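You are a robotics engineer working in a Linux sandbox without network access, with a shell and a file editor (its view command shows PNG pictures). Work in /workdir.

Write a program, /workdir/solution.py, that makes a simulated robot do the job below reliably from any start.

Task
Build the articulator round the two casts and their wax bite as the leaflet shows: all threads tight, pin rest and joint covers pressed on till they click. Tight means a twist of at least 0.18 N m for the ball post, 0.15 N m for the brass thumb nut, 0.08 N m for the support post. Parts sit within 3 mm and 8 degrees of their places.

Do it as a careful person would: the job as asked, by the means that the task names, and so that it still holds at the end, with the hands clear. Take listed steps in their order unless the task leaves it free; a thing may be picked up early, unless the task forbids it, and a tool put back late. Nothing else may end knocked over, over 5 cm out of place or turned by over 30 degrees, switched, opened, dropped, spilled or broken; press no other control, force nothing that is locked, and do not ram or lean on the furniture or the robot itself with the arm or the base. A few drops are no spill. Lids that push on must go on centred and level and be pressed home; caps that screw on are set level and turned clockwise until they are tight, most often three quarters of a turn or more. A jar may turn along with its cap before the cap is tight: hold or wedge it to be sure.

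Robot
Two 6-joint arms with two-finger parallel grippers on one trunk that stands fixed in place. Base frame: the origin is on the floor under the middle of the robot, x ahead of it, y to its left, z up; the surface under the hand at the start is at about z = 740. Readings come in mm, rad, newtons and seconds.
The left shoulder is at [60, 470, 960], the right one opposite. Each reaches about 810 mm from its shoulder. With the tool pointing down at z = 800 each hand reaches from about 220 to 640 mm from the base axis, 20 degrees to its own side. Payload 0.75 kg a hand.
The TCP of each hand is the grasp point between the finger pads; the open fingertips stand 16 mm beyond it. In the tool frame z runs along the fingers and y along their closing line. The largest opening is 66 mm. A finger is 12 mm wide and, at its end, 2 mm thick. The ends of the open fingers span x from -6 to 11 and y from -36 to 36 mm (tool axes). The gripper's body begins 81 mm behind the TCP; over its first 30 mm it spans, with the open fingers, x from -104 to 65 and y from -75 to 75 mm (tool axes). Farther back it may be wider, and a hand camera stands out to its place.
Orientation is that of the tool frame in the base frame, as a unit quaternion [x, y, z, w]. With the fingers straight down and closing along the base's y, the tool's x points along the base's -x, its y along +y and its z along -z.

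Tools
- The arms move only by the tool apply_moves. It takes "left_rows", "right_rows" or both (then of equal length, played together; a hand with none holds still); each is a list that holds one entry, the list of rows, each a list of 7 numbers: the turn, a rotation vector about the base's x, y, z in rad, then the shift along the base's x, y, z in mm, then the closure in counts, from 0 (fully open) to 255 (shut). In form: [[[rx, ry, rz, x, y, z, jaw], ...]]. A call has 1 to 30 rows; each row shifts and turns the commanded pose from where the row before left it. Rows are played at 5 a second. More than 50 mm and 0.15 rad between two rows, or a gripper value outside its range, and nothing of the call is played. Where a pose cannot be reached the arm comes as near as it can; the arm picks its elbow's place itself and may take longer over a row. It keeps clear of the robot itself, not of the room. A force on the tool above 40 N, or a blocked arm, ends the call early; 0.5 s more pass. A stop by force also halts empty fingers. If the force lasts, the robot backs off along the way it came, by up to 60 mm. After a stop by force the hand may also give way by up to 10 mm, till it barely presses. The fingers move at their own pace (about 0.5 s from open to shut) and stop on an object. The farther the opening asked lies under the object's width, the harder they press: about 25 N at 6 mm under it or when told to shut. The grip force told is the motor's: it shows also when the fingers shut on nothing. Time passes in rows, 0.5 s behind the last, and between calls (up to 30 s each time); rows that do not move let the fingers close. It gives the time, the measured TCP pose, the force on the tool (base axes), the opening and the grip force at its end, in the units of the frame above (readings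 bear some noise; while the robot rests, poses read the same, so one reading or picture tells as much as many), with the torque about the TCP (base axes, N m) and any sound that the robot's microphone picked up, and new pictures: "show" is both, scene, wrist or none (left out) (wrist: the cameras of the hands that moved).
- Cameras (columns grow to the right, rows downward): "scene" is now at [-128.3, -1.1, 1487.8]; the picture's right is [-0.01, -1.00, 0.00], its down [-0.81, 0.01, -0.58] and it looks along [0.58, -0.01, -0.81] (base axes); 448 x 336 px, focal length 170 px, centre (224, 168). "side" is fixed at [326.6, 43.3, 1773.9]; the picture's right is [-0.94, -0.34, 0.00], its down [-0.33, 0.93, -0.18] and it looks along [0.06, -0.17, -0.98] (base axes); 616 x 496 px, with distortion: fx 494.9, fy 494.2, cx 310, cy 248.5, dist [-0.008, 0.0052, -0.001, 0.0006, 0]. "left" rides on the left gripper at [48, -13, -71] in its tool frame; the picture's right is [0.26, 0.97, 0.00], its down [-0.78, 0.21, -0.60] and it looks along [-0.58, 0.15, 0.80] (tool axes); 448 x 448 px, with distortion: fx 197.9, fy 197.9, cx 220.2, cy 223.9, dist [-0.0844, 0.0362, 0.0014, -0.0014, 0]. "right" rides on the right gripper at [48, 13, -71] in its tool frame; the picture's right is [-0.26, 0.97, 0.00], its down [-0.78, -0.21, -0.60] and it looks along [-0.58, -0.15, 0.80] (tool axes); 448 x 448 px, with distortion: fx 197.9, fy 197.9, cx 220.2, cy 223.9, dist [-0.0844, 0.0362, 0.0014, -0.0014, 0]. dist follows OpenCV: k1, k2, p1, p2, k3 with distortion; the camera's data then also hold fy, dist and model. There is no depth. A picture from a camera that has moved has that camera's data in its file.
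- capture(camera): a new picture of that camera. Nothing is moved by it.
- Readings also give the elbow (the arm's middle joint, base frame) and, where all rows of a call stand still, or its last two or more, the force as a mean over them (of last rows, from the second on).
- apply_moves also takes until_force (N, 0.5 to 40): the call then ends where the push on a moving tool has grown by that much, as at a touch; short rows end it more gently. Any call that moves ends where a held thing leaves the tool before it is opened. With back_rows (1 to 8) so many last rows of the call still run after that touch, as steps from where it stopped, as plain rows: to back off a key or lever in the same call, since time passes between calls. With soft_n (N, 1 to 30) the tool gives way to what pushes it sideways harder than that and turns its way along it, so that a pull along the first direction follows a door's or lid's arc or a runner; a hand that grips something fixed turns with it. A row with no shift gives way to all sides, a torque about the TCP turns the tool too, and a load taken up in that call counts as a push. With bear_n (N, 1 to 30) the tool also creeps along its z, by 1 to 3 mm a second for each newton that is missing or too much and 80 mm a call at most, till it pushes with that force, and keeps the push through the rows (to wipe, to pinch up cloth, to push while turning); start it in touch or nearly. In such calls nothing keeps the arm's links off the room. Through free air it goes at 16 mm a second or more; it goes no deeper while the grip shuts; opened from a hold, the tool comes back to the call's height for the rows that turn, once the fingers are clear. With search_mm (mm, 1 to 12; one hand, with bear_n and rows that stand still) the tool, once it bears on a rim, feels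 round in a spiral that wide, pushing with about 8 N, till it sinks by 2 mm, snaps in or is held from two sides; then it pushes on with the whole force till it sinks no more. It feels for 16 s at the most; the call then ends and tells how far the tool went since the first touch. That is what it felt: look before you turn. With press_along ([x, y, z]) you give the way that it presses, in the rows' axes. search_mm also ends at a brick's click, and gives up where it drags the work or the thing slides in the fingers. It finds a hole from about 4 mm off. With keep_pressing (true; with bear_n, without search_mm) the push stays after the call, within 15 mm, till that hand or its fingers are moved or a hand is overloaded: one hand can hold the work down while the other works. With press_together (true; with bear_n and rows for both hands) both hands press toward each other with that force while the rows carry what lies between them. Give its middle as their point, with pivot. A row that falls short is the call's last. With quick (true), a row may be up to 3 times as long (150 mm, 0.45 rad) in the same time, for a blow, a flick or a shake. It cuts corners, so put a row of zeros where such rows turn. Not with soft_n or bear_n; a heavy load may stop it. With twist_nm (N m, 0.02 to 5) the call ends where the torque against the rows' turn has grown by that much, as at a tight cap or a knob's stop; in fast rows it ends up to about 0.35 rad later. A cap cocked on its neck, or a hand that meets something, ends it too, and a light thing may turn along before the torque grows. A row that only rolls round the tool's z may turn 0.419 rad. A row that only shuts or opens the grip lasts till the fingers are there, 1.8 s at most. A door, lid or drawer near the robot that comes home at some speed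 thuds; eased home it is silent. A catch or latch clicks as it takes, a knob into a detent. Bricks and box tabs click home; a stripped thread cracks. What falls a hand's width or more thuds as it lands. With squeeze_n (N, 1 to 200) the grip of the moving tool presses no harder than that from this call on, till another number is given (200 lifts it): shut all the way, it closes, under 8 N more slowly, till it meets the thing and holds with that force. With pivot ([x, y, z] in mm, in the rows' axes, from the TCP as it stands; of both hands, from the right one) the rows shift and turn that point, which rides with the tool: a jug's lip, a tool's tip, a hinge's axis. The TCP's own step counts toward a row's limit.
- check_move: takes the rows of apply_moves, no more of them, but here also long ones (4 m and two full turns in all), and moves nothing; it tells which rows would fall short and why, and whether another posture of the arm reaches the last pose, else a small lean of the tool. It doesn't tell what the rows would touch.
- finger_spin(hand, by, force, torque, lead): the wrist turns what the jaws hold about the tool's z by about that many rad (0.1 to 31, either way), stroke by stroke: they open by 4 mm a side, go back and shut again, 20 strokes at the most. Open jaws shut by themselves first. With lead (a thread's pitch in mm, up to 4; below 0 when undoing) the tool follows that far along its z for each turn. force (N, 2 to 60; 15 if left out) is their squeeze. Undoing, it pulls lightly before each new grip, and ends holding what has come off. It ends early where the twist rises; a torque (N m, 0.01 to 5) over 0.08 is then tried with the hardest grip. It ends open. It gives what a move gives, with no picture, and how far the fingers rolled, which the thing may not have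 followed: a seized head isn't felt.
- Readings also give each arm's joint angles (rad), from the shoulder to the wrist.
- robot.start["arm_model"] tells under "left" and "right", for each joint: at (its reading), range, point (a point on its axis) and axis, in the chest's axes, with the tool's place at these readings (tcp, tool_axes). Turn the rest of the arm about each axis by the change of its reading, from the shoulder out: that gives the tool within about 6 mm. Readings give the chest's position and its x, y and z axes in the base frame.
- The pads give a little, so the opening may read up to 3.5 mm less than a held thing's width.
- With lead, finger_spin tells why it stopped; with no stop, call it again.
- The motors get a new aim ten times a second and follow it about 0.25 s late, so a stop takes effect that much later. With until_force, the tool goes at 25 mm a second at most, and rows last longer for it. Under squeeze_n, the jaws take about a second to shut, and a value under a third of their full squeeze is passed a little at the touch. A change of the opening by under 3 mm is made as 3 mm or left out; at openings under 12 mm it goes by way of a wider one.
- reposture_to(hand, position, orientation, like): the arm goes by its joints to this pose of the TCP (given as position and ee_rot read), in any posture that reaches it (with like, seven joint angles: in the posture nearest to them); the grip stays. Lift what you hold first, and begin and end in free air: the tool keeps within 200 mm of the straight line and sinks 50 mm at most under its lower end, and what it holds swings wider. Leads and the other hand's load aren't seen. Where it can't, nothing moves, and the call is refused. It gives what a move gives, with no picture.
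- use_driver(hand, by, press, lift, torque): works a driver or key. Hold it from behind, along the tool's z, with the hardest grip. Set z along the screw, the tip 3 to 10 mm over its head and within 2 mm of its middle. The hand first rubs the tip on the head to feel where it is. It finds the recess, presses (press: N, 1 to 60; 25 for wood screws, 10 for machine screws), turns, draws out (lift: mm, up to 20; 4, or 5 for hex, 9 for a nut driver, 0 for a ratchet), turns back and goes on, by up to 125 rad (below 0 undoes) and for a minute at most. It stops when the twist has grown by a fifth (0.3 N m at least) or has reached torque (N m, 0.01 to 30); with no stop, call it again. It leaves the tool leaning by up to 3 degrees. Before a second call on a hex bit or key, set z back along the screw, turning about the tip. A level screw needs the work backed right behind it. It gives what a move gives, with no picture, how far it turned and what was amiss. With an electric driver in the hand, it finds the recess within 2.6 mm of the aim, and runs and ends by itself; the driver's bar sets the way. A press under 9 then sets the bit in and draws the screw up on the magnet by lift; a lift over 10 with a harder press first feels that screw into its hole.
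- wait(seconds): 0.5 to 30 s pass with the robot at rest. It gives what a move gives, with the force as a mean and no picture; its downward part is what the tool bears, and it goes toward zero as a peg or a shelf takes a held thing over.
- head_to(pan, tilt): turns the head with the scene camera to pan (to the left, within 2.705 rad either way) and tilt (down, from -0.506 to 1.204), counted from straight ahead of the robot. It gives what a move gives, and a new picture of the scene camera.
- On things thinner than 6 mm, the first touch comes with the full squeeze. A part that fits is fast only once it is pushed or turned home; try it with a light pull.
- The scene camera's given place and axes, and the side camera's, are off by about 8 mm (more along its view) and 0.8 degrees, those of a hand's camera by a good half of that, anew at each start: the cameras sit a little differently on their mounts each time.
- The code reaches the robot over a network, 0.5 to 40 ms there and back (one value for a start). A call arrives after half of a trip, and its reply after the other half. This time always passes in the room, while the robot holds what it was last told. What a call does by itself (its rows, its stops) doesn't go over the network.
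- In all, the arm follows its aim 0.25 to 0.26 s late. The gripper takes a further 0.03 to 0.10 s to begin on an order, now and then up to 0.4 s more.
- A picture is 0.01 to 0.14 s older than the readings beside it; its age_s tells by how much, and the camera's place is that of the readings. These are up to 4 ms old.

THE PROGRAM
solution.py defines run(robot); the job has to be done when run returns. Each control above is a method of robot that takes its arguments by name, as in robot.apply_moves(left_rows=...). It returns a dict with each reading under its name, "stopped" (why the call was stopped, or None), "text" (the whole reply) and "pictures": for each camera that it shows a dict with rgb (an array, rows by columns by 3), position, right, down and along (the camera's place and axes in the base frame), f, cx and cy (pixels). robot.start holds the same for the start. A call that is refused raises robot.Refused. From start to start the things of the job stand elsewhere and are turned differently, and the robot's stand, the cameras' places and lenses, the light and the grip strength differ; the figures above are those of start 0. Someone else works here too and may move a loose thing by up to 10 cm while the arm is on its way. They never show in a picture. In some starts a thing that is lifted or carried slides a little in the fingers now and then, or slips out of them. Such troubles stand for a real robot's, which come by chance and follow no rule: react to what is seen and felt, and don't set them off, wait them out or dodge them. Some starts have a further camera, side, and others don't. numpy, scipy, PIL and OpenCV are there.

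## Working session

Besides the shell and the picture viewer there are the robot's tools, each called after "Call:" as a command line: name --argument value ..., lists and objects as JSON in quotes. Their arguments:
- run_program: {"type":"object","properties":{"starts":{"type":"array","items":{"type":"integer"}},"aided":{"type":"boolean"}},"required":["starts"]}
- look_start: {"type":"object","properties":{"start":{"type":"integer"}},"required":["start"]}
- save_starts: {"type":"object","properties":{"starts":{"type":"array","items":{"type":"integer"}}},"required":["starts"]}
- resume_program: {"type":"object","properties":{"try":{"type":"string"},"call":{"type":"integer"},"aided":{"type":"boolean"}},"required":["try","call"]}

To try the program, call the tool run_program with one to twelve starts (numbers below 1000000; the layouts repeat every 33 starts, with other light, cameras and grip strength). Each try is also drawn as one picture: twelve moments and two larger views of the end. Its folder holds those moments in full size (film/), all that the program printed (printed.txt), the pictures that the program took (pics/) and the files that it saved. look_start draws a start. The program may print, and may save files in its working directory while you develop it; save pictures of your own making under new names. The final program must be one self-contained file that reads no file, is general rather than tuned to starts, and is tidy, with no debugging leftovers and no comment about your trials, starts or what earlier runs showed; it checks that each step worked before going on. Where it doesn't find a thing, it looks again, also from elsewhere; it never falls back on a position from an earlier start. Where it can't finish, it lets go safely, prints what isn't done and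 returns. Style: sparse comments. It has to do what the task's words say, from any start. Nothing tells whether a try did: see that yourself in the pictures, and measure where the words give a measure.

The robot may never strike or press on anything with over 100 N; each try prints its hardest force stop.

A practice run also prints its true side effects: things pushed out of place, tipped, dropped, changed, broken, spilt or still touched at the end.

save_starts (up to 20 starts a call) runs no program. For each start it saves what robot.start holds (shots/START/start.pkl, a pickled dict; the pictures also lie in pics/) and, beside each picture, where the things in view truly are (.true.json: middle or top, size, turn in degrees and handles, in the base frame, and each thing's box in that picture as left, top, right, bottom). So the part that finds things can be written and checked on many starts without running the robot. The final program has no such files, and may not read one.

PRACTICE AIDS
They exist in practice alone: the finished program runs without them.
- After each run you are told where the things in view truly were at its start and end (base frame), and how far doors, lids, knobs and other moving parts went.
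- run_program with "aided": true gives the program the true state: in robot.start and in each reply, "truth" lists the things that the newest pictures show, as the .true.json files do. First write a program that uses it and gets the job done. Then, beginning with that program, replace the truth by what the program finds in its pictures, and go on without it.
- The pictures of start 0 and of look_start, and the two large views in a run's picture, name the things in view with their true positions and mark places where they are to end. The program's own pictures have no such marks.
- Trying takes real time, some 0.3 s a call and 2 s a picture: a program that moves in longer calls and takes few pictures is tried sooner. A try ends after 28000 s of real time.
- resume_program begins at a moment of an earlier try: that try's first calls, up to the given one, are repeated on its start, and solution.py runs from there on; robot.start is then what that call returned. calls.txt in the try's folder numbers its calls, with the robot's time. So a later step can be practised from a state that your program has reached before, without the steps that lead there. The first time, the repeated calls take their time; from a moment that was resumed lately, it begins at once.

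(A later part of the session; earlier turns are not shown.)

```bash
cd /workdir && cat src/i_rig.py src/g_finder.py
```

```text
# ---------------------------------------------------------------- moving and looking

PARKED = {'left': pose(downward(-0.3), [330, 330, 1000]), 'right': pose(downward(), [360, -480, 980])}


def jaw_for(opening):
    return int(np.clip(round(255 * (1 - opening / OPEN)), 0, 255))


def way_length(A, B):
    step = between(A, B)
    return max(np.linalg.norm(step[:3]), 260 * np.linalg.norm(step[3:]))


def eased(length, pace, last):
    """Shares of a way for rows that speed up to `pace` mm and slow down to `last` mm."""
    done, step, shares = 0, pace / 4, []
    while done < length - 1e-6:
        step = min(pace, 2 * step, max((length - done) / 2, last))
        done = min(done + step, length)
        shares.append(done / length)
    return shares or [1]


class Rig:
    """The robot's calls, with the belief kept up to date."""

    def __init__(self, robot):
        self.robot, self.reply, self.active, self.clicked = robot, robot.start, None, False
        self.arms = {side: Arm(side, robot.start) for side in SHOULDER}
        self.belief = Belief(list(self.arms.values()))
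        self.bench = None

    def call(self, name, **arguments):
        self.reply = getattr(self.robot, name)(**arguments)
        self.clicked |= any(sound in self.reply.get('heard', '') for sound in ('snap', 'click'))
        for arm in self.arms.values():
            before = arm.q
            arm.read(self.reply)
            self.belief.fade(arm, before)
        return self.reply

    def sync(self, arm):
        """Makes the commanded pose known again, where a stop of either arm may have shifted it."""
        if arm.command is None or arm is not self.active:
            T = chain(arm.side, (arm.lead(arm.q, 0) + arm.lead(arm.q, 1)) / 2)[0]
            self.call('reposture_to', hand=arm.side, position=T[:3, 3].tolist(),
                      orientation=Rotation.from_matrix(T[:3, :3]).as_quat().tolist())
            arm.command, self.active = T, arm

    def play(self, arm, rows, picture=False, **options):
        """Plays the rows and tells whether all of them ran."""
        for first in range(0, len(rows), 30):
            show = {'show': 'wrist'} if picture and first + 30 >= len(rows) else {}
            self.call('apply_moves', **{arm.side + '_rows': [rows[first:first + 30]]}, **show, **options)
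            stopped = self.reply['stopped']
            if stopped:
                arm.command = None
                self.call('wait', seconds=1)
            if arm.held is not None and (arm.width < 5 or 'left the tool' in str(stopped)):
                self.let_slip(arm)
            if arm.command is None:
                return False
        return True

    def let_slip(self, arm):
        """Notes that the held part is gone from the hand and lies somewhere below."""
        body, arm.held = arm.held, None
        floor = body.home[2, 3] if np.linalg.norm((body.pose - body.home)[:2, 3]) < 12 else TABLE
        self.belief.reset(body, Bench, pose(rot(Z * yaw_of(body.pose)), [*body.pose[:2, 3], floor]), spread(5, 0.1, 0.1, 5))
        body.lost, body.fallen = True, body.kind in ROUND
        raise Trouble(f'the {body.kind} slipped out')

    def still(self, arm, count):
        return [[0, 0, 0, 0, 0, 0, arm.jaw]] * count

    def straight(self, arm, A, B, pace, last):
        path = [arm.joints_at(moved(A, between(A, B) * share)) for share in eased(way_length(A, B), pace, last)]
        if any(q is None for q in path):
            raise Trouble('out of reach')
        return path

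    def follow(self, arm, path, look=False, free=True):
        """Runs through joint readings. In free air, what it misses by at the end teaches it the joints' lag."""
        self.sync(arm)
        if not self.play(arm, arm.rows_for(path, arm.jaw) + self.still(arm, 2), look):
            raise Trouble('a move was stopped')
        if free:
            arm.learn_lag(path[-1])
        return self.look(arm) if look else None

    def go(self, arm, T, pace=15, last=0.5, look=False, free=True):
        return self.follow(arm, self.straight(arm, arm.pose, T, pace, last), look, free)

    def push(self, arm, q, force, rows=5, look=False):
        """Aims the joints so far past q that the tool presses straight down there with about this force."""
        self.sync(arm)
        aim = arm.lead(q + arm.give(q, force), arm.give(q, 1) < 0 if force else arm.heading)
        start, end = arm.command, chain(arm.side, aim)[0]
        steps = [row for share in np.linspace(0, 1, rows + 1)[1:]
                 for row in arm.rows_to(moved(start, between(start, end) * share), arm.jaw)]
        self.play(arm, steps + self.still(arm, 3), look)

    def look(self, arm):
        if arm.side not in self.reply['pictures']:
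            self.reply['pictures'].update(self.robot.capture(camera=arm.side)['pictures'])
        view = View(self.belief, arm, Picture(self.reply['pictures'].pop(arm.side)))
        view.track()
        for body in self.belief.bodies:
            if body.lost and body.fit is not None:
                view.recover(body)
        return view

    def search(self, view):
        finder = Finder(view)
        finder.find_missing()
        return finder

    @staticmethod
    def raised(arm, T, height):
        """The pose at that height, drawn toward the shoulder as far as the reach demands."""
        T = shift(z=max(height - T[2, 3], 0)) @ T
        inward = unit((SHOULDER[arm.side] - T[:3, 3]) * (1, 1, 0))
        while (q := arm.joints_at(T)) is None or q[2] < 0.5:
            T = pose(p=3 * inward) @ T
        return T

    def travel(self, arm, T, look=True, pace=36):
        """Goes up, across and down to a pose, no higher than the parts on the way demand."""
        points = Planner(self.belief, arm.held).points
        start, arm.command = arm.pose, None
        for height in max(start[2, 3], T[2, 3]) + np.arange(0, 201, 20):
            A, B = self.raised(arm, start, height), self.raised(arm, T, height)
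            a, b = arm.joints_at(A), arm.joints_at(B)
            length = max(way_length(A, B), 330 * np.abs(b - a).max())
            across = [a + (b - a) * share for share in eased(length, pace, 3)]
            if all(self.room(arm, arm.pose_at(q), points) > np.clip(5 + way / 5, 0, 22) for q in across
                   if (way := np.linalg.norm(q - a) / np.linalg.norm(b - a + 1e-9) * length) < length - 1):
                break
        path = (self.straight(arm, start, A, 30, 8) if way_length(start, A) > 2 else []) + across
        path += self.straight(arm, B, T, 25, 1.5) if way_length(B, T) > 0.5 else [b]
        return self.follow(arm, path, look)

    @staticmethod
    def room(arm, T, points):
        points = points[np.linalg.norm(points - T[:3, 3], axis=1) < 270]
        room = min(hand_clearance(T, OPEN * (1 - arm.jaw / 255) if arm.held is None else arm.width, points),
                   T[2, 3] - TABLE - 20, carry(T, PALM.corners)[:, 2].min() - TABLE)
        if arm.held is not None:
            shape, where = arm.held.shape, T @ arm.held.local
            local = carry(inv(where), points)
            room = min(room, np.maximum(shape.low - local, local - shape.high).max(1).min(initial=99),
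                       where[2, 3] - TABLE)
        return room

    def set_jaws(self, arm, opening, look=False, **options):
        arm.jaw = jaw_for(opening)
        self.play(arm, self.still(arm, 4), look, **options)


# ---------------------------------------------------------------- finding parts

# What gives a part away: its colours, their middle and their area. Then how many turns and which tilts to try,
# and the least marks for a find: outline found, colour overlap, share in view, bench round it, no foreign colour.
Sign = namedtuple('Sign', 'colours middle area turns tilts marks', defaults=[1, [0], (0.65, 0.6, 0.6, 0.45, 0.8)])
BRASS, STEEL = ['brass', 'yellow'], ['white', 'black']
SIGNS = {
    'green': Sign(['green'], (0, 0, 8), 2500), 'red': Sign(['red'], (0, 0, 7), 2400),
    'rest': Sign(['orange'], (0, 0, 9), 1100), 'upper': Sign(['sky'], (0, 2, 18), 2900, 24),
    'lower': Sign(BRASS, (0, 2, 11), 2900, 24), 'wax': Sign(['pink'], (0, -3, 6), 1700, 24),
    'base': Sign(['blue'], (0, 14, 10), 12500, 120), 'bar': Sign(['blue'], (0, 0, 7), 3800, 60),
    'arm': Sign(['blue'], (0, 27, 6), 7500, 120),
    'plaster': Sign(['white'], (0, 2, 12), 2700, 24, marks=(0.52, 0.68, 0.8, 0.6, 0.9)),
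    'nut': Sign(BRASS, (0, 0, 7), 800), 'ball': Sign(BRASS, (0, 0, 9), 650), 'cover': Sign(['black'], (0, 0, 8), 700),
    'pin': Sign(['red'], (0, 0, 121), 350, marks=(0.6, 0.55, 0.8, 0, 0.8)),
    'pillar': Sign(['black'], (0, 0, 70), 55, marks=(0.62, 0.35, 0.9, 0.1, 0.85)),
    'support': Sign(['black'], (0, 0, 38), 110, marks=(0.62, 0.3, 0.9, 0.75, 0.9)),
}
LYING = {kind: SIGNS[kind]._replace(turns=24, tilts=[90]) for kind in ('rest', 'nut', 'cover')}
LYING.update(ball=Sign(BRASS, (0, 0, 10), 600, 24, [90, 112]),
             pin=Sign(['red'], (0, 0, 121), 350, 120, [87], (0.5, 0.5, 0.6, 0, 0.7)),
             pillar=Sign(STEEL, (0, 0, 35), 1200, 48, [90], (0.5, 0.22, 0.65, 0.65, 0.8)),
             support=Sign(STEEL, (0, 0, 18), 450, 24, [90], (0.55, 0.35, 0.8, 0.4, 0.8)))
BUILT_BASE = Sign(['orange'], (0, NOSE_Y, 24), 1100, 120)
COUNTS = {kind: 2 if kind in ('plaster', 'ball', 'cover', 'pillar') else 1 for kind in SIGNS}
HOLDER_FLOOR = 6.0
BENCH, LEAFLET_X = np.array([[250, -720], [770, 480]]), 655
BENCH_GRID = np.mgrid[BENCH[0, 0]:BENCH[1, 0]:10, BENCH[0, 1]:BENCH[1, 1]:10].transpose(1, 2, 0)
PLAIN = ['table', 'blue', 'sky', 'green', 'red', 'orange', 'pink', 'yellow', 'brass', 'white', 'black']


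def resting(shape, yaw, tilt, floor=TABLE):
    """The pose over the origin in which a part, tilted about its x, touches the floor."""
    R = rot(Z * yaw) @ rot(X * tilt)
    return pose(R, Z * (floor - (shape.corners @ R[2]).min()))


class Finder:
    """Finds parts on the bench in one view and adds them to the belief."""

    def __init__(self, view):
        self.view, self.belief, self.picture = view, view.belief, view.picture
        columns, rows = self.picture.size
        self.rays = self.picture.rays(np.mgrid[:rows, :columns][::-1].transpose(1, 2, 0)).reshape(rows, columns, 3)
        hands = cast(view.scene()[len(self.belief.bodies):], self.rays[::2, ::2].reshape(-1, 3))[3] >= 0
        hands = cv2.resize(hands.reshape(rows // 2, -1).astype(np.uint8), (columns, rows))
        self.hidden = cv2.dilate(hands, np.ones((3, 3))) > 0
        ground = self.ground(self.rays, TABLE)[..., :2]
        bench = ((ground > BENCH[0] + 60) & (ground < BENCH[1] - 110)).all(-1) & ~self.hidden
        colours = self.picture.soft - np.median(self.picture.soft[bench if bench.sum() > 500 else ~self.hidden], 0)
        index = np.array([COLOUR_INDEX[name] for name in PLAIN])
        cost = [(((colours - COLOURS[i]) / COLOUR_SPREADS[i]) ** 2).sum(-1) + 2 * np.log(COLOUR_SPREADS[i]).sum()
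                for i in index]
        self.colour = np.where(self.hidden, COLOUR_INDEX['hand'], index[np.argmin(cost, 0)])

    def ground(self, rays, height):
        camera = self.view.camera
        way = rays @ camera[:3, :3].T
        return camera[:3, 3] + way * ((height - camera[2, 3]) / np.minimum(way[..., 2], -1e-3))[..., None]

    def bare_bench(self):
        """Which cells of the bench grid show the bench top."""
        points = carry(inv(self.view.camera), np.pad(BENCH_GRID, ((0, 0), (0, 0), (0, 1)), constant_values=TABLE))
        pixels = self.picture.project(points)
        bare = cv2.erode(np.uint8(self.colour == COLOUR_INDEX['table']), np.ones((3, 3)))
        return (self.picture.sample(pixels, np.float32(bare)) > 0.99) & self.picture.inside(pixels) & (points[..., 2] < 400)

    def size_ratio(self, sign, ray, pixels):
        """How large a patch along this ray is against the sign's area; zero off the bench."""
        place = self.ground(ray, TABLE + (10 if sign.tilts[0] else sign.middle[2]))
        scale = carry(inv(self.view.camera), place)[2] / self.picture.focal[0]
        on_bench = (place[:2] > BENCH[0]).all() and (place[:2] < BENCH[1]).all() and 0.2 < scale < 1.7
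        return on_bench * pixels * scale ** 2 / sign.area

    def blobs(self, sign):
        """Patches of a sign's colours that no known part explains, each with the ray through its middle."""
        mask = np.isin(self.colour, [COLOUR_INDEX[name] for name in sign.colours]).astype(np.uint8)
        mask = cv2.morphologyEx(mask, cv2.MORPH_OPEN, np.ones((2, 2)))
        _, labels, stats, centres = cv2.connectedComponentsWithStats(mask)
        known = self.view.scene()
        for number in np.flatnonzero(stats[1:, 4] >= 12) + 1:
            if not 0.35 < self.size_ratio(sign, self.picture.rays(centres[number])[0], stats[number, 4]) < 12:
                continue
            blob = labels == number
            blob[labels == number] = cast(known, self.rays[blob])[3] < 0
            if blob.sum() > 0.15 * stats[number, 4]:
                ray = self.picture.rays(np.argwhere(blob).mean(0)[::-1])[0]
                if (0.35 if blob.sum() > 0.5 * stats[number, 4] else 0.6) < self.size_ratio(sign, ray, blob.sum()) < 3.2:
                    yield blob, ray

    def floor(self, kind, sign, ray):
        """The height of what the part stands on: the bench, or its holder."""
        place = self.ground(ray, TABLE + HOLDER_FLOOR + sign.middle[2])
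        gaps = [np.linalg.norm((holder.mean(0) - place)[:2]) for holder in self.belief.fixtures]
        return TABLE + HOLDER_FLOOR * (kind in HOLDERS and not sign.tilts[0] and min(gaps, default=0) < 20)

    def plans(self, kind, sign, blob, ray):
        """Poses worth trying: a flat part's plan is matched to the blob, others are turned on the spot."""
        yaws = np.arange(sign.turns) * PERIODS.get(kind, 2 * np.pi) / sign.turns - np.pi / 2
        if sign.colours != ['blue']:
            poses = [resting(SHAPES[kind], yaw, tilt * DEG, self.floor(kind, sign, ray))
                     for yaw, tilt in product(yaws, sign.tilts)]
            return [pose(p=self.ground(ray, carry(T, sign.middle)[2]) - carry(T, sign.middle)) @ T for T in poses]
        grid = self.ground(ray, TABLE + sign.middle[2]) + 2 * np.mgrid[:1, -90:91, -90:91][::-1, 0].transpose(1, 2, 0)
        pixels = self.picture.project(carry(inv(self.view.camera), grid))
        evidence = self.picture.sample(pixels, np.where(self.hidden, 0, blob * 2 - 1.0)) * self.picture.inside(pixels, 0)
        found = []
        for yaw in yaws:
            T, plan = turn(Z, yaw) @ pose(p=np.negative(sign.middle)), np.zeros((121, 121), np.float32)
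            for solid in SHAPES[kind].solids:
                cv2.fillConvexPoly(plan, cv2.convexHull(np.int32(carry(T, solid.corners)[:, :2] * 8 + 960)), 1, 8, 4)
            _, score, _, at = cv2.minMaxLoc(cv2.matchTemplate(np.float32(evidence), plan, cv2.TM_CCORR))
            found.append((score, pose(p=grid[at[1] + 60, at[0] + 60]) @ T))
        return [T for _, T in sorted(found, key=lambda entry: -entry[0])[:5]]

    def best_pose(self, kind, sign, blob, ray):
        camera, hands = self.view.camera, self.view.scene()[len(self.belief.bodies):]
        best = 0, None
        for T in self.plans(kind, sign, blob, ray):
            place = carry(T, sign.middle)
            reach = int(np.clip(40 * SHAPES[kind].high[0] / carry(inv(camera), place)[2], 6 if sign.tilts[0] else 3, 8))
            shifts = np.mgrid[-reach:reach + 1, -reach:reach + 1].reshape(2, -1).T
            edges = Edges(self.picture, [(SHAPES[kind], inv(camera) @ T)] + hands, [0])
            if len(edges.owner) >= 10:
                score = edges.search(shifts)
                if score.max() > best[0]:
                    pixel = self.picture.project(carry(inv(camera), place)) + shifts[score.argmax()]
                    best = score.max(), pose(p=self.ground(self.picture.rays(pixel)[0], place[2]) - place) @ T
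        return best

    def agreement(self, body, sign, blob):
        """Overlap of the blob with the body's colour, share in view, share of bench round it, share of its own colours."""
        scene = self.view.scene()
        corners = self.picture.project(carry(scene[self.belief.bodies.index(body)][1], body.shape.corners))
        low, high = np.clip([corners.min(0) - 8, corners.max(0) + 9], 0, self.picture.size).astype(int)
        box = np.s_[low[1]:high[1], low[0]:high[0]]
        size = self.colour[box].shape
        if not min(size):
            return 0, 0, 0, 0
        _, colour, _, owner = cast(scene, self.rays[box].reshape(-1, 3))
        own = (owner == self.belief.bodies.index(body)).reshape(size)
        names = sign.colours + ['hole'] * (body.kind == 'pillar') + ['steel'] * (sign.colours == STEEL)
        drawn = own & np.isin(colour, [COLOUR_INDEX[name] for name in names]).reshape(size)
        overlap = (drawn & blob[box]).sum() / max(drawn.sum() + (blob.sum() - (own & blob[box]).sum()), 1)
        inside = self.picture.inside(corners, 0)
        seen = inside.sum() - self.hidden[tuple(corners[inside].astype(int).T[::-1])].sum()
        ring = cv2.dilate(np.uint8(own), np.ones((13, 13))) > cv2.dilate(np.uint8(own), np.ones((5, 5)))
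        ring &= (owner < 0).reshape(size)
        dull = [COLOUR_INDEX[name] for name in names + ['table', 'white', 'black', 'hand']]
        foreign = (own & ~np.isin(self.colour[box], dull)).sum() / max(own.sum(), 1)
        bench = (self.colour[box][ring] == COLOUR_INDEX['table']).sum() / max(ring.sum(), 1)
        return overlap, seen / len(corners), bench, 1 - foreign

    def try_out(self, kind, sign, T, blob):
        """Adds a part at this pose to the belief and fits it. Returns it with its marks."""
        body = Body(kind, T)
        self.belief.add(body, spread(2, 1.5, 4, 8) if sign.tilts[0] else spread(2, 0.1, 0.1, 8))
        self.tie_to_camera(body)
        self.view.settle([body], 5)
        return body, np.r_[body.fit or 0, self.agreement(body, sign, blob)]

    def find(self, kind, fallen):
        """Adds the most convincing new part of this kind to the belief and returns it, or None."""
        passed, before = [], self.belief.state()
        for sign in (SIGNS[kind], LYING[kind]) if fallen else (SIGNS[kind],):
            for blob, ray in self.blobs(sign):
                score, T = self.best_pose(kind, sign, blob, ray)
                if score > 0.3:
                    body, marks = self.try_out(kind, sign, T, blob)
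                    if DEBUG: print('   try', kind, np.round(body.pose[:2, 3]), round(np.arccos(body.pose[2, 2]) / DEG), round(score, 2), marks)
                    self.belief.remove(body)
                    self.belief.restore(before)
                    if (marks > sign.marks).all():
                        passed.append((score + fallen * marks[:2].sum(), sign, T, blob))
        return self.try_out(kind, *max(passed, key=itemgetter(0))[1:])[0] if passed else None

    def which_end(self, cap, earlier):
        """Turns a cap end over end where its dark hollow shows at the wrong end, or else by how it lay earlier."""
        T, radius, height = inv(self.view.camera) @ cap.pose, cap.shape.high[0], cap.shape.height
        facing = -unit(T[:3, 3]) @ T[:3, 2]
        rings = [np.c_[circle(r, n=20), np.full(20, height * (facing > 0))] for r in (3.5, radius - 2)]
        middle, rim = np.median(self.picture.sample(self.picture.project(carry(T, rings)), self.picture.soft[..., 0]), 1)
        if DEBUG: print('   end', round(facing, 2), round(rim - middle, 2))
        if (rim - middle > 0.2) == (facing > 0) if abs(facing) > 0.35 else cap.pose[:3, 2] @ earlier[:3, 2] < 0:
            cap.local = cap.local @ shift(z=height) @ turn(X, np.pi)

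    def find_built(self, base):
        """Looks for a base that has parts on it, by its pin rest."""
        for blob, ray in list(self.blobs(BUILT_BASE)):
            before, (score, T) = self.belief.state(), self.best_pose('base', BUILT_BASE, blob, ray)
            if base.lost and score > 0.15:
                self.belief.reset(base, Bench, T, spread(1, 0.1, 0.1, 1))
                self.tie_to_camera(base)
                self.view.recover(base)
                if base.lost:
                    self.belief.restore(before)

    def find_missing(self):
        """Looks for every kind of which a part is unknown or lost. A find takes the nearest lost one's place."""
        for body in self.belief.bodies:
            if body.lost and any(other.parent is body for other in self.belief.bodies):
                self.find_built(body)
        for kind, count in COUNTS.items():
            while True:
                own = [body for body in self.belief.bodies if body.kind == kind]
                lost = [body for body in own if body.lost and not isinstance(body.parent, Arm)]
                new = self.find(kind, any(body.fallen for body in lost)) if lost or len(own) < count else None
                if new is None:
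                    break
                lost.sort(key=lambda body: np.linalg.norm(between(body.pose, new.pose)[:3]))
                if len(own) == count or (lost and np.linalg.norm(between(lost[0].pose, new.pose)[:3]) < 20):
                    if lost[0].fallen and kind in CAPS:
                        self.which_end(new, lost[0].pose)
                    self.belief.replace(lost[0], new)

    def tie_to_camera(self, body):
        """A new body's place on the bench is only as sure as the camera that saw it."""
        ray = body.pose[:3, 3] - self.view.camera[:3, 3]
        slide = np.zeros((6, 6))
        slide[[0, 1, 5], [0, 1, 5]] = 1
        slide[:2, 2] = -ray[:2] / ray[2]
        F = np.eye(len(self.belief.P))
        F[body.slot] -= slide @ self.belief.relative(body, self.view.arm, Bench.pose)
        F[np.ix_(body.slot, body.slot)] = np.eye(6)
        self.belief.P = F @ self.belief.P @ F.T


DEBUG = False
```

```bash
cd /workdir && cat src/f_belief.py src/c_parts.py
```

```text
# ---------------------------------------------------------------- what is where

TABLE = 740.0


def spread(lateral=0.0, height=0.0, tilt=0.0, spin=0.0):
    """Standard deviations of a pose, from mm and degrees."""
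    return np.array([lateral, lateral, height, tilt * DEG, tilt * DEG, spin * DEG])


class Bench:
    pose = np.eye(4)

    @staticmethod
    def twist(size):
        return np.zeros((6, size))


class Body:
    """A part, placed in the frame of what carries it: the bench, a hand or the base."""

    def __init__(self, kind, local):
        self.kind, self.shape, self.local, self.home = kind, SHAPES[kind], local, local
        self.parent, self.slot, self.fit, self.weight = Bench, None, None, 0
        self.lost = self.fallen = False
        self.least_fit = 0.3 if kind in ('pillar', 'support', 'pin') else 0.45  # Steel mirrors the bench.

    @property
    def pose(self):
        return self.parent.pose @ self.local

    def correct(self, step):
        self.local = moved(self.local, step)

    def twist(self, size):
        G = self.parent.twist(size)
        G[:, self.slot] += lever(self.pose[:3, 3]) @ both_axes(self.parent.pose[:3, :3])
        return G


class Belief:
    """One Kalman filter over the arms' errors and the poses of all parts."""

    def __init__(self, arms):
        self.arms, self.bodies, self.P, self.fixtures = arms, [], np.zeros((0, 0)), []
        for arm in arms:
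            self.grow(arm, arm.prior())

    def grow(self, member, covariance):
        n = len(self.P)
        self.P = np.pad(self.P, (0, len(covariance)))
        member.slot = np.arange(n, len(self.P))
        self.P[n:, n:] = covariance

    def add(self, body, sigma):
        self.grow(body, np.diag(sigma ** 2))
        self.bodies.append(body)

    def remove(self, body):
        self.bodies.remove(body)
        self.P = np.delete(np.delete(self.P, body.slot, 0), body.slot, 1)
        for other in self.bodies:
            other.slot = other.slot - 6 * (other.slot[0] > body.slot[0])

    def replace(self, body, newer):
        """The body takes over the pose and the certainty of a newer sighting of it."""
        body.slot, newer.slot = newer.slot, body.slot
        body.parent, body.local, body.fit, body.lost = newer.parent, newer.local, newer.fit, False
        self.remove(newer)

    def state(self):
        return [arm.error.copy() for arm in self.arms], [body.local for body in self.bodies], self.P.copy()

    def restore(self, state):
        for arm, error in zip(self.arms, state[0]):
            arm.error = error.copy()
        for body, local in zip(self.bodies, state[1]):
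            body.local = local
        self.P = state[2].copy()

    def correct(self, step):
        for member in self.arms + self.bodies:
            member.correct(step[member.slot])

    def loosen(self, body, sigma):
        self.P[body.slot, body.slot] += sigma ** 2

    def loosen_together(self, shares):
        """Allows for motions that several bodies make as one: for each body, a column for each motion."""
        G = np.zeros((len(self.P), 6))
        for body, share in shares.items():
            G[body.slot, :share.shape[1]] = share
        self.P += G @ G.T

    def swing(self, body, degrees, axis=Y):
        """Allows for a held part's swinging about the finger pads."""
        self.loosen_together({body: np.r_[np.cross(axis, body.local[:3, 3] - PAD), axis][:, None] * degrees * DEG})

    def reset(self, body, parent, local, sigma):
        body.parent, body.local = parent, local
        self.P[body.slot], self.P[:, body.slot] = 0, 0
        self.loosen(body, sigma)

    def relative(self, body, other, axes=None):
        """How the body moves against the other with each entry, about its origin, in the other's axes."""
        G = body.twist(len(self.P)) - other.twist(len(self.P))
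        return both_axes((other.pose if axes is None else axes)[:3, :3].T) @ lever(-body.pose[:3, 3]) @ G

    def hand_over(self, body, parent, sigma):
        F = np.eye(len(self.P))
        F[body.slot] = self.relative(body, parent)
        body.local, body.parent = inv(parent.pose) @ body.pose, parent
        self.P = F @ self.P @ F.T
        self.loosen(body, sigma)

    def fade(self, arm, before):
        """Lets an arm's local error go stale by the way it has come since joint angles `before`."""
        keep = np.exp(-np.linalg.norm((arm.q - before) * [1, 1, 1, 1, 1, 0.5]) / 0.6 - 0.01)
        local = arm.slot[arm.LOCAL]
        arm.error[arm.LOCAL] *= keep
        self.P[local] *= keep
        self.P[:, local] *= keep
        self.P[local, local] += (1 - keep ** 2) * LOCAL_SPREAD ** 2

    def update(self, H, miss, sigma):
        gain = self.P @ H.T @ np.linalg.inv(H @ self.P @ H.T + np.diag(np.square(sigma)))
        self.correct(gain @ miss)
        self.P -= gain @ H @ self.P
        self.P = (self.P + self.P.T) / 2

    def expect(self, body, other, local, sigma):
        """Takes it as known that the body has about this pose in the other's frame."""
        self.update(self.relative(body, other), between(inv(other.pose) @ body.pose, local), sigma)


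class View:
    """One wrist picture, to which the belief is fitted."""
    FLOOR = np.diag(spread(0.08, 0.15, 0.15, 0.1) ** 2)

    def __init__(self, belief, arm, picture):
        self.belief, self.arm, self.picture = belief, arm, picture

    @property
    def camera(self):
        return self.arm.pose @ self.arm.mount

    def scene(self, also=()):
        """Shapes and their poses in the camera's frame: the bodies, in which lost ones are void, then the hands."""
        eye = inv(self.camera)
        lost = [body for body in self.belief.bodies if body.lost]
        scene = [(VOID if (body in lost or body.parent in lost) and body not in also else body.shape, eye @ body.pose)
                 for body in self.belief.bodies]
        for arm in self.belief.arms:
            T = eye @ arm.pose
            scene += [(FINGERS[sign], T @ shift(y=sign * arm.width / 2)) for sign in FINGERS]
            scene += [(PALM, T)] * (arm is not self.arm)
        return scene

    def edges(self, bodies):
        return Edges(self.picture, self.scene(bodies), [self.belief.bodies.index(body) for body in bodies])

    def in_sight(self, body):
        corners = carry(inv(self.camera) @ body.pose, body.shape.corners[::7])
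        return (self.picture.inside(self.picture.project(corners)) & (corners[:, 2] < 480)).mean() > 0.25

    def align(self, body):
        """Pulls the belief to the best whole-pixel match of one body, where it is too vague for the edge fit."""
        camera = self.camera
        origin = carry(inv(camera), body.pose[:3, 3])
        middle = carry(inv(camera) @ body.pose, (body.shape.low + body.shape.high) / 2)
        slope = (self.picture.project(middle + 0.01 * np.eye(3)) - self.picture.project(middle)).T / 0.01
        H = slope @ lever(origin - middle)[:3] @ self.belief.relative(body, self.arm, camera)
        S = H @ self.belief.P @ H.T + np.eye(2)
        if np.trace(S) < 7:
            return
        edges = self.edges([body])
        if len(edges.owner) < 12:
            return
        reach = int(min(3.5 * np.sqrt(np.trace(S)), 45))
        stride = 1 + (reach > 16)
        shifts = np.mgrid[-reach:reach + 1:stride, -reach:reach + 1:stride].reshape(2, -1).T
        away = ((shifts @ np.linalg.inv(S)) * shifts).sum(1)
        shifts, away = shifts[away < 16], away[away < 16]
        score = edges.search(shifts) - 0.01 * away
        if score.max() > 0.4:
            self.belief.update(H, shifts[score.argmax()], np.full(2, 1 + body.shape.high[0] / middle[2] * 5))

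    def settle(self, bodies, rounds):
        """Iterated update from the bodies' edges. Sets each body's `fit`: the share of its outline found."""
        belief, total = self.belief, np.zeros(len(self.belief.P))
        P, n = belief.P, 6 * len(bodies)
        for round_left in reversed(range(rounds)):
            camera = self.camera
            H = np.vstack([belief.relative(body, self.arm, camera) for body in bodies])
            S = H @ belief.P @ H.T
            if round_left == rounds - 1:
                vague = S
            edges = self.edges(bodies)
            member = np.array([belief.bodies.index(body) for body in bodies])[:, None] == edges.owner
            which = member.argmax(0)
            origins = carry(inv(camera), [body.pose[:3, 3] for body in bodies])

            def slopes(plane):
                g = plane / edges.point[:, 2:]
                return np.c_[g, np.cross(edges.point - origins[which], g)]

            J = slopes(np.c_[edges.normal, -(edges.normal * edges.point[:, :2]).sum(1) / edges.point[:, 2]]
                       * self.picture.focal[0])
            blocks = np.array([vague[k:k + 6, k:k + 6] for k in range(0, n, 6)])
            sigma = np.sqrt(np.maximum(np.einsum('ni,nij,nj->n', J, blocks[which], J), 0))
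            reach = np.clip(2.5 * sigma + 1.2, 1.6, 7)
            edges.measure(reach)
            J, miss = slopes(edges.plane), -(edges.plane * edges.point).sum(1) / edges.point[:, 2]
            trust = edges.found * edges.strength * np.where(edges.known, 1, 0.3) / 0.3 ** 2
            trust = trust / (1 + (member @ edges.found) / 80)[which]
            rest, done = miss, H @ total
            for scale in (reach / 2, reach / 4 + 0.2, reach / 8 + 0.35, 0.5):
                A, b = np.zeros((n, n)), np.zeros(n)
                weight = trust / (1 + (rest / scale) ** 2) ** 1.5
                for k, own in enumerate(member):
                    at = slice(6 * k, 6 * k + 6)
                    A[at, at], b[at] = self.information(J[own], miss[own], weight[own])
                inverse = np.linalg.inv(np.eye(n) + A @ S)
                pull = inverse @ (b + A @ done)
                rest = miss - (J * (S @ pull - done).reshape(-1, 6)[which]).sum(1)
            step = P @ H.T @ pull
            belief.correct(step - total)
            total, vague = step, (S - S @ inverse @ A @ S) * 4 + vague * 0.15
        P = P - P @ H.T @ inverse @ A @ H @ P
        belief.P = (P + P.T) / 2
        good = edges.found & (np.abs(rest) < 1) & (edges.strength > 0.45)
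        counts = np.where(edges.known, 1, 0.3)
        for body, own in zip(bodies, member):
            body.weight = counts[own].sum()
            body.fit = (good * counts)[own].sum() / body.weight if body.weight > 8 else None

    def information(self, J, miss, weight):
        """Normal equations of one body's edges, less what blur and model errors could explain."""
        total = weight.sum() + 0.25 ** -2
        swell = weight @ J
        A = J.T @ (J * weight[:, None]) - np.outer(swell, swell) / total
        b = J.T @ (weight * miss) - swell * (weight @ miss) / total
        soften = np.linalg.inv(np.eye(6) + A @ self.FLOOR)
        return soften @ A, soften @ b

    def spin(self, plate, span=1.0):
        """Sets the turn of a round plate from the way the straight edges on its top run."""
        length, reach, height, channel = BOSSES[plate.kind]
        turns = np.arange(-0.5, 0.5, 1 / 120) * PERIODS[plate.kind] * span
        T = inv(self.camera) @ plate.pose
        patch = np.mgrid[-length:length + 0.1:1, -reach:reach + 0.1:0.5, height:height + 1][..., 0].transpose(1, 2, 0)
        scores = 0
        for side in np.arange(0, np.pi, PERIODS[plate.kind]):
            pixels = self.picture.project(np.array([carry(T @ turn(Z, angle + side), patch) for angle in turns]))
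            profiles = self.picture.sample(pixels, self.picture.soft[..., channel]).mean(1)
            scores = scores + (np.diff(profiles, 1 + (channel == 0)) ** 2).sum(1)
        top = np.maximum(scores - 0.85 * scores.max(), 0) * (np.abs(turns - turns[scores.argmax()]) < 0.15)
        H = self.belief.relative(plate, plate.parent, plate.pose)[5:]
        self.belief.P += np.outer(H[0], H[0]) * (span / 2) ** 2 * (span == 1)
        self.belief.update(H, [top @ turns / top.sum()], [(T[2, 3] / 100) ** 2 * DEG])

    def group(self, body):
        """The body and what is mounted on it, as far as they are in sight."""
        return [other for other in self.belief.bodies if body in (other, other.parent) and self.in_sight(other)]

    @staticmethod
    def joint_fit(bodies):
        seen = [body for body in bodies if body.fit is not None]
        return np.average([body.fit for body in seen], weights=[body.weight for body in seen]) if seen else None

    def match(self, bodies, rounds):
        for body in sorted(bodies, key=lambda body: PLAINNESS.index(body.kind)):
            self.align(body)
        self.settle(bodies, rounds)

    def track(self, rounds=3):
        """Fits the belief to the picture, leaving out bodies that aren't where they are believed to be."""
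        for body in self.belief.bodies:
            body.fit = None
        bodies, start = list(filter(self.in_sight, self.belief.bodies)), self.belief.state()
        while bodies:
            self.match(bodies, rounds)
            for body in bodies:
                fit = self.joint_fit(self.group(body))
                if fit is not None and not isinstance(body.parent, Body):
                    body.lost = fit < body.least_fit
            strays = [body for body in bodies if body.fit is not None and body.fit < body.least_fit]
            if not strays:
                break
            self.belief.restore(start)
            bodies = [body for body in bodies if body not in strays]

    def recover(self, body):
        """Looks for a lost body in the near surroundings, in case it was only nudged or has slid in the grip."""
        start, group = self.belief.state(), self.group(body)
        for size in (1.5, 4, 8) if group else ():
            body.lost = False
            self.belief.loosen(body, size * (spread(1, 0, 0, 1.2) if body.parent is Bench else spread(0.8, 1, 2, 1)))
            self.belief.swing(body, 2 * size * isinstance(body.parent, Arm))
            self.match(group, 6)
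            body.lost = (self.joint_fit(group) or 0) < min(body.least_fit + 0.22, 0.6)
            if not body.lost:
                return
            self.belief.restore(start)


PLAINNESS = ('green', 'red', 'rest', 'upper', 'lower', 'wax', 'base', 'bar', 'arm', 'plaster', 'nut', 'ball',
             'cover', 'pin', 'pillar', 'support')
VOID = Shape(hole(0.01, 0))
PERIODS = {'green': np.pi, 'red': np.pi / 2, 'bar': np.pi}
BOSSES = {'green': (10, 9, 13, 0), 'red': (4.5, 10, 11, 1)}


# Log colour relative to the bench top, and its spread.
PALETTE = {
    'table': ((-0.05, 0, 0), (0.25, 0.025, 0.03)),
    'blue': ((-0.9, -0.53, 0.55), (0.3, 0.1, 0.08)),
    'sky': ((-0.15, -0.27, 0.21), (0.25, 0.05, 0.04)),
    'green': ((-0.5, -0.77, -0.33), (0.3, 0.14, 0.08)),
    'red': ((-0.6, 0.96, 0.04), (0.3, 0.13, 0.07)),
    'orange': ((-0.4, 0.48, -0.47), (0.3, 0.07, 0.12)),
    'pink': ((-0.35, 0.52, 0.29), (0.3, 0.1, 0.06)),
    'yellow': ((-0.35, 0.07, -0.44), (0.3, 0.04, 0.08)),
    'brass': ((-0.65, 0.23, -0.82), (0.4, 0.08, 0.2)),
    'white': ((0.15, -0.05, 0.1), (0.22, 0.02, 0.02)),
    'black': ((-1.3, -0.04, 0.11), (0.3, 0.06, 0.07)),
    'hole': ((-1.7, -0.15, 0.2), (0.4, 0.25, 0.3)),
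    'gap': ((-1.2, -0.15, 0.2), (0.5, 0.3, 0.3)),
    'steel': ((-0.25, -0.04, 0.09), (0.4, 0.06, 0.08)),
    'mirror': ((-0.3, -0.02, 0.1), (0.5, 0.2, 0.15)),
    'hand': ((-1.5, -0.04, 0.1), (0.4, 0.06, 0.08)),
}
COLOUR_INDEX = {name: i for i, name in enumerate(PALETTE)}
COLOURS, COLOUR_SPREADS = np.array(list(PALETTE.values())).transpose(1, 0, 2)


def finger(sign):
    """One finger with a small margin, in the tool frame of shut jaws."""
    def section(x0, x1, y0, y1):
        return rectangle(x1 - x0, y1 - y0, (x0 + x1) / 2, sign * (y0 + y1) / 2)

    return Shape(Solid('hand', section(-21, 20, 4.3, 25), -36, 16.7, section(-1.8, 9.3, -0.5, 3), ''),
                 Solid('hand', section(-26.5, 28, 5.5, 36), -48, -36, section(-21, 22, 4.3, 36), ''),
                 Solid('hand', section(-28, 28, 5.5, 37), -81, -48, section(-26.5, 28, 5.5, 36), ''))


FINGERS = {sign: finger(sign) for sign in (-1, 1)}
PAD, FINGERTIPS = np.array([3.4, 0, 11]), np.array([3.7, 0, 16])
PALM = Shape(Solid('hand', rectangle(62, 150, -4), -111, -81, edges=''),
             Solid('hand', rectangle(74, 46, -67), -130, -81, edges=''),
             Solid('hand', rectangle(46, 76, 49), -111, -58, edges=''),
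             Solid('hand', rectangle(90, 90), -245, -111, edges=''))

DECK, ROD_X, ROD_Y, NOSE_Y = 14.4, 55.3, 65.0, -63.0


def base_shape():
    a = np.linspace(0, 1.4, 6)
    nose = np.c_[8.45 + 14.2 * np.sin(a), -70.8 - 14.2 * np.cos(a)]
    rod = [(3.8, DECK), (3.8, 105), (3, 108)]
    return Shape(Solid('blue', rectangle(144, 31.5, 0, ROD_Y), 3.3, DECK),
                 Solid('blue', mirrored([*nose, (34.2, -12.5), (34.2, 55)]), 3.3, DECK),
                 Solid('blue', rectangle(20, 140), 0, 3.1, edges=''), key('mirror', DECK, 'tsb'),
                 turned('mirror', [(5, DECK), (5, 22.6)], 0, NOSE_Y, 't'),
                 *[turned('steel', rod, x, ROD_Y, 'ts') for x in (-ROD_X, ROD_X)])


def arm_shape():
    rings = [turned('mirror', [(8.7, 9.9), (8.7, 15.8)], x, ROD_Y, 't') + [hole(6, 15.8, x, ROD_Y)]
             for x in (-ROD_X, ROD_X)]
    return Shape(Solid('blue', rectangle(140, 27.5, 0, 64.9), 0, 9.9),
                 Solid('blue', rectangle(27.7, 132.4, 0, -10.2), 0, 9.9),
                 Solid('gap', rectangle(13.9, 13.9), 9.8, 9.95, edges='t'),
                 turned('blue', [(9.6, 9.9), (9.6, 21.8)], 0, NOSE_Y), hole(4.4, 21.8, 0, NOSE_Y),
                 turned('mirror', [(3.2, 9.9), (3.2, 19.3)], 0, ROD_Y, 'ts'), *rings, fillet=0.45)


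def cast_outline():
    a = np.linspace(0, np.pi / 2, 15)
    return mirrored([*np.c_[29.05 * np.sin(a), 8.6 - 33.8 * np.cos(a)], (29, 19.9), (22, 26.8)])


def ball_shape():
    a = np.linspace(-0.9, 1.45, 7)
    return Shape(turned('brass', [(12.6, 0), (12.6, 12.7), (8.8, 12.7), (8.8, 23.1)]),
                 turned('mirror', list(zip(6 * np.cos(a), 30 + 6 * np.sin(a))), edges=''), fillet=0.2)


SCREWED, CAPS = ('ball', 'support', 'nut'), ('rest', 'cover')
ROUND = (*SCREWED, *CAPS, 'pillar', 'pin')
HOLDERS = {'pillar': Shape(Solid('steel', rectangle(54, 40), 0, 6), turned('steel', [(4, 6), (4, 26)])),
           'pin': Shape(Solid('steel', rectangle(44, 44), 0, 46))}
SHAPES = {
    'base': base_shape(),
    'rest': Shape(turned('orange', [(17, 0), (17, 16.2)]), fillet=0.75),
    'pillar': Shape(turned('steel', [(10, 0), (10, 70)]), hole(4.4, 70)),
    'bar': Shape(Solid('blue', rectangle(140, 23.8), 0, 12), hole(4.7, 12, -ROD_X), hole(4.7, 12, ROD_X)),
    'ball': ball_shape(),
    'green': Shape(turned('green', [(28, 0), (28, 10)]), key('green', 10)),
    'plaster': Shape(Solid('white', cast_outline(), 0, 17), key('white', 17)),
    'lower': Shape(Solid('yellow', cast_outline(), 0, 11.7), arch('yellow', -4, 4.5, 11.7, 23.5, 22, '')),
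    'wax': Shape(arch('pink', -9.6, -6.9, 0, 11), arch('pink', 4.5, 6.8, 0, 11), arch('pink', -8, 6, 4, 7, edges='')),
    'upper': Shape(Solid('sky', cast_outline(), 12.4, 24), key('sky', 24), arch('sky', -4, 4.5, 0, 12.4, 22, '')),
    'red': Shape(turned('red', [(28, 0), (28, 9.7)]), Solid('mirror', rectangle(12, 12), 9.7, 16, edges=''),
                 Solid('mirror', rectangle(12, 12), 16, 18.5, rectangle(8, 8), ''),
                 turned('mirror', [(3.9, 18.5), (3.9, 32)])),
    'arm': arm_shape(),
    'support': Shape(turned('steel', [(9, 0), (9, 22), (4.9, 25), (4.9, 36)]), turned('black', [(5.7, 36), (5.7, 40.3)])),
    'nut': Shape(turned('brass', [(14.6, 0), (14.6, 13.9)]), hole(4.5, 13.9, colour='mirror')),
    'pin': Shape(turned('steel', [(1, 0), (4, 15), (4, 110.8)]), turned('red', [(8, 110.8), (8, 131)]), fillet=0.3),
    'cover': Shape(turned('black', [(12.8, 0), (12.8, 17)]), fillet=1.1),
}
```

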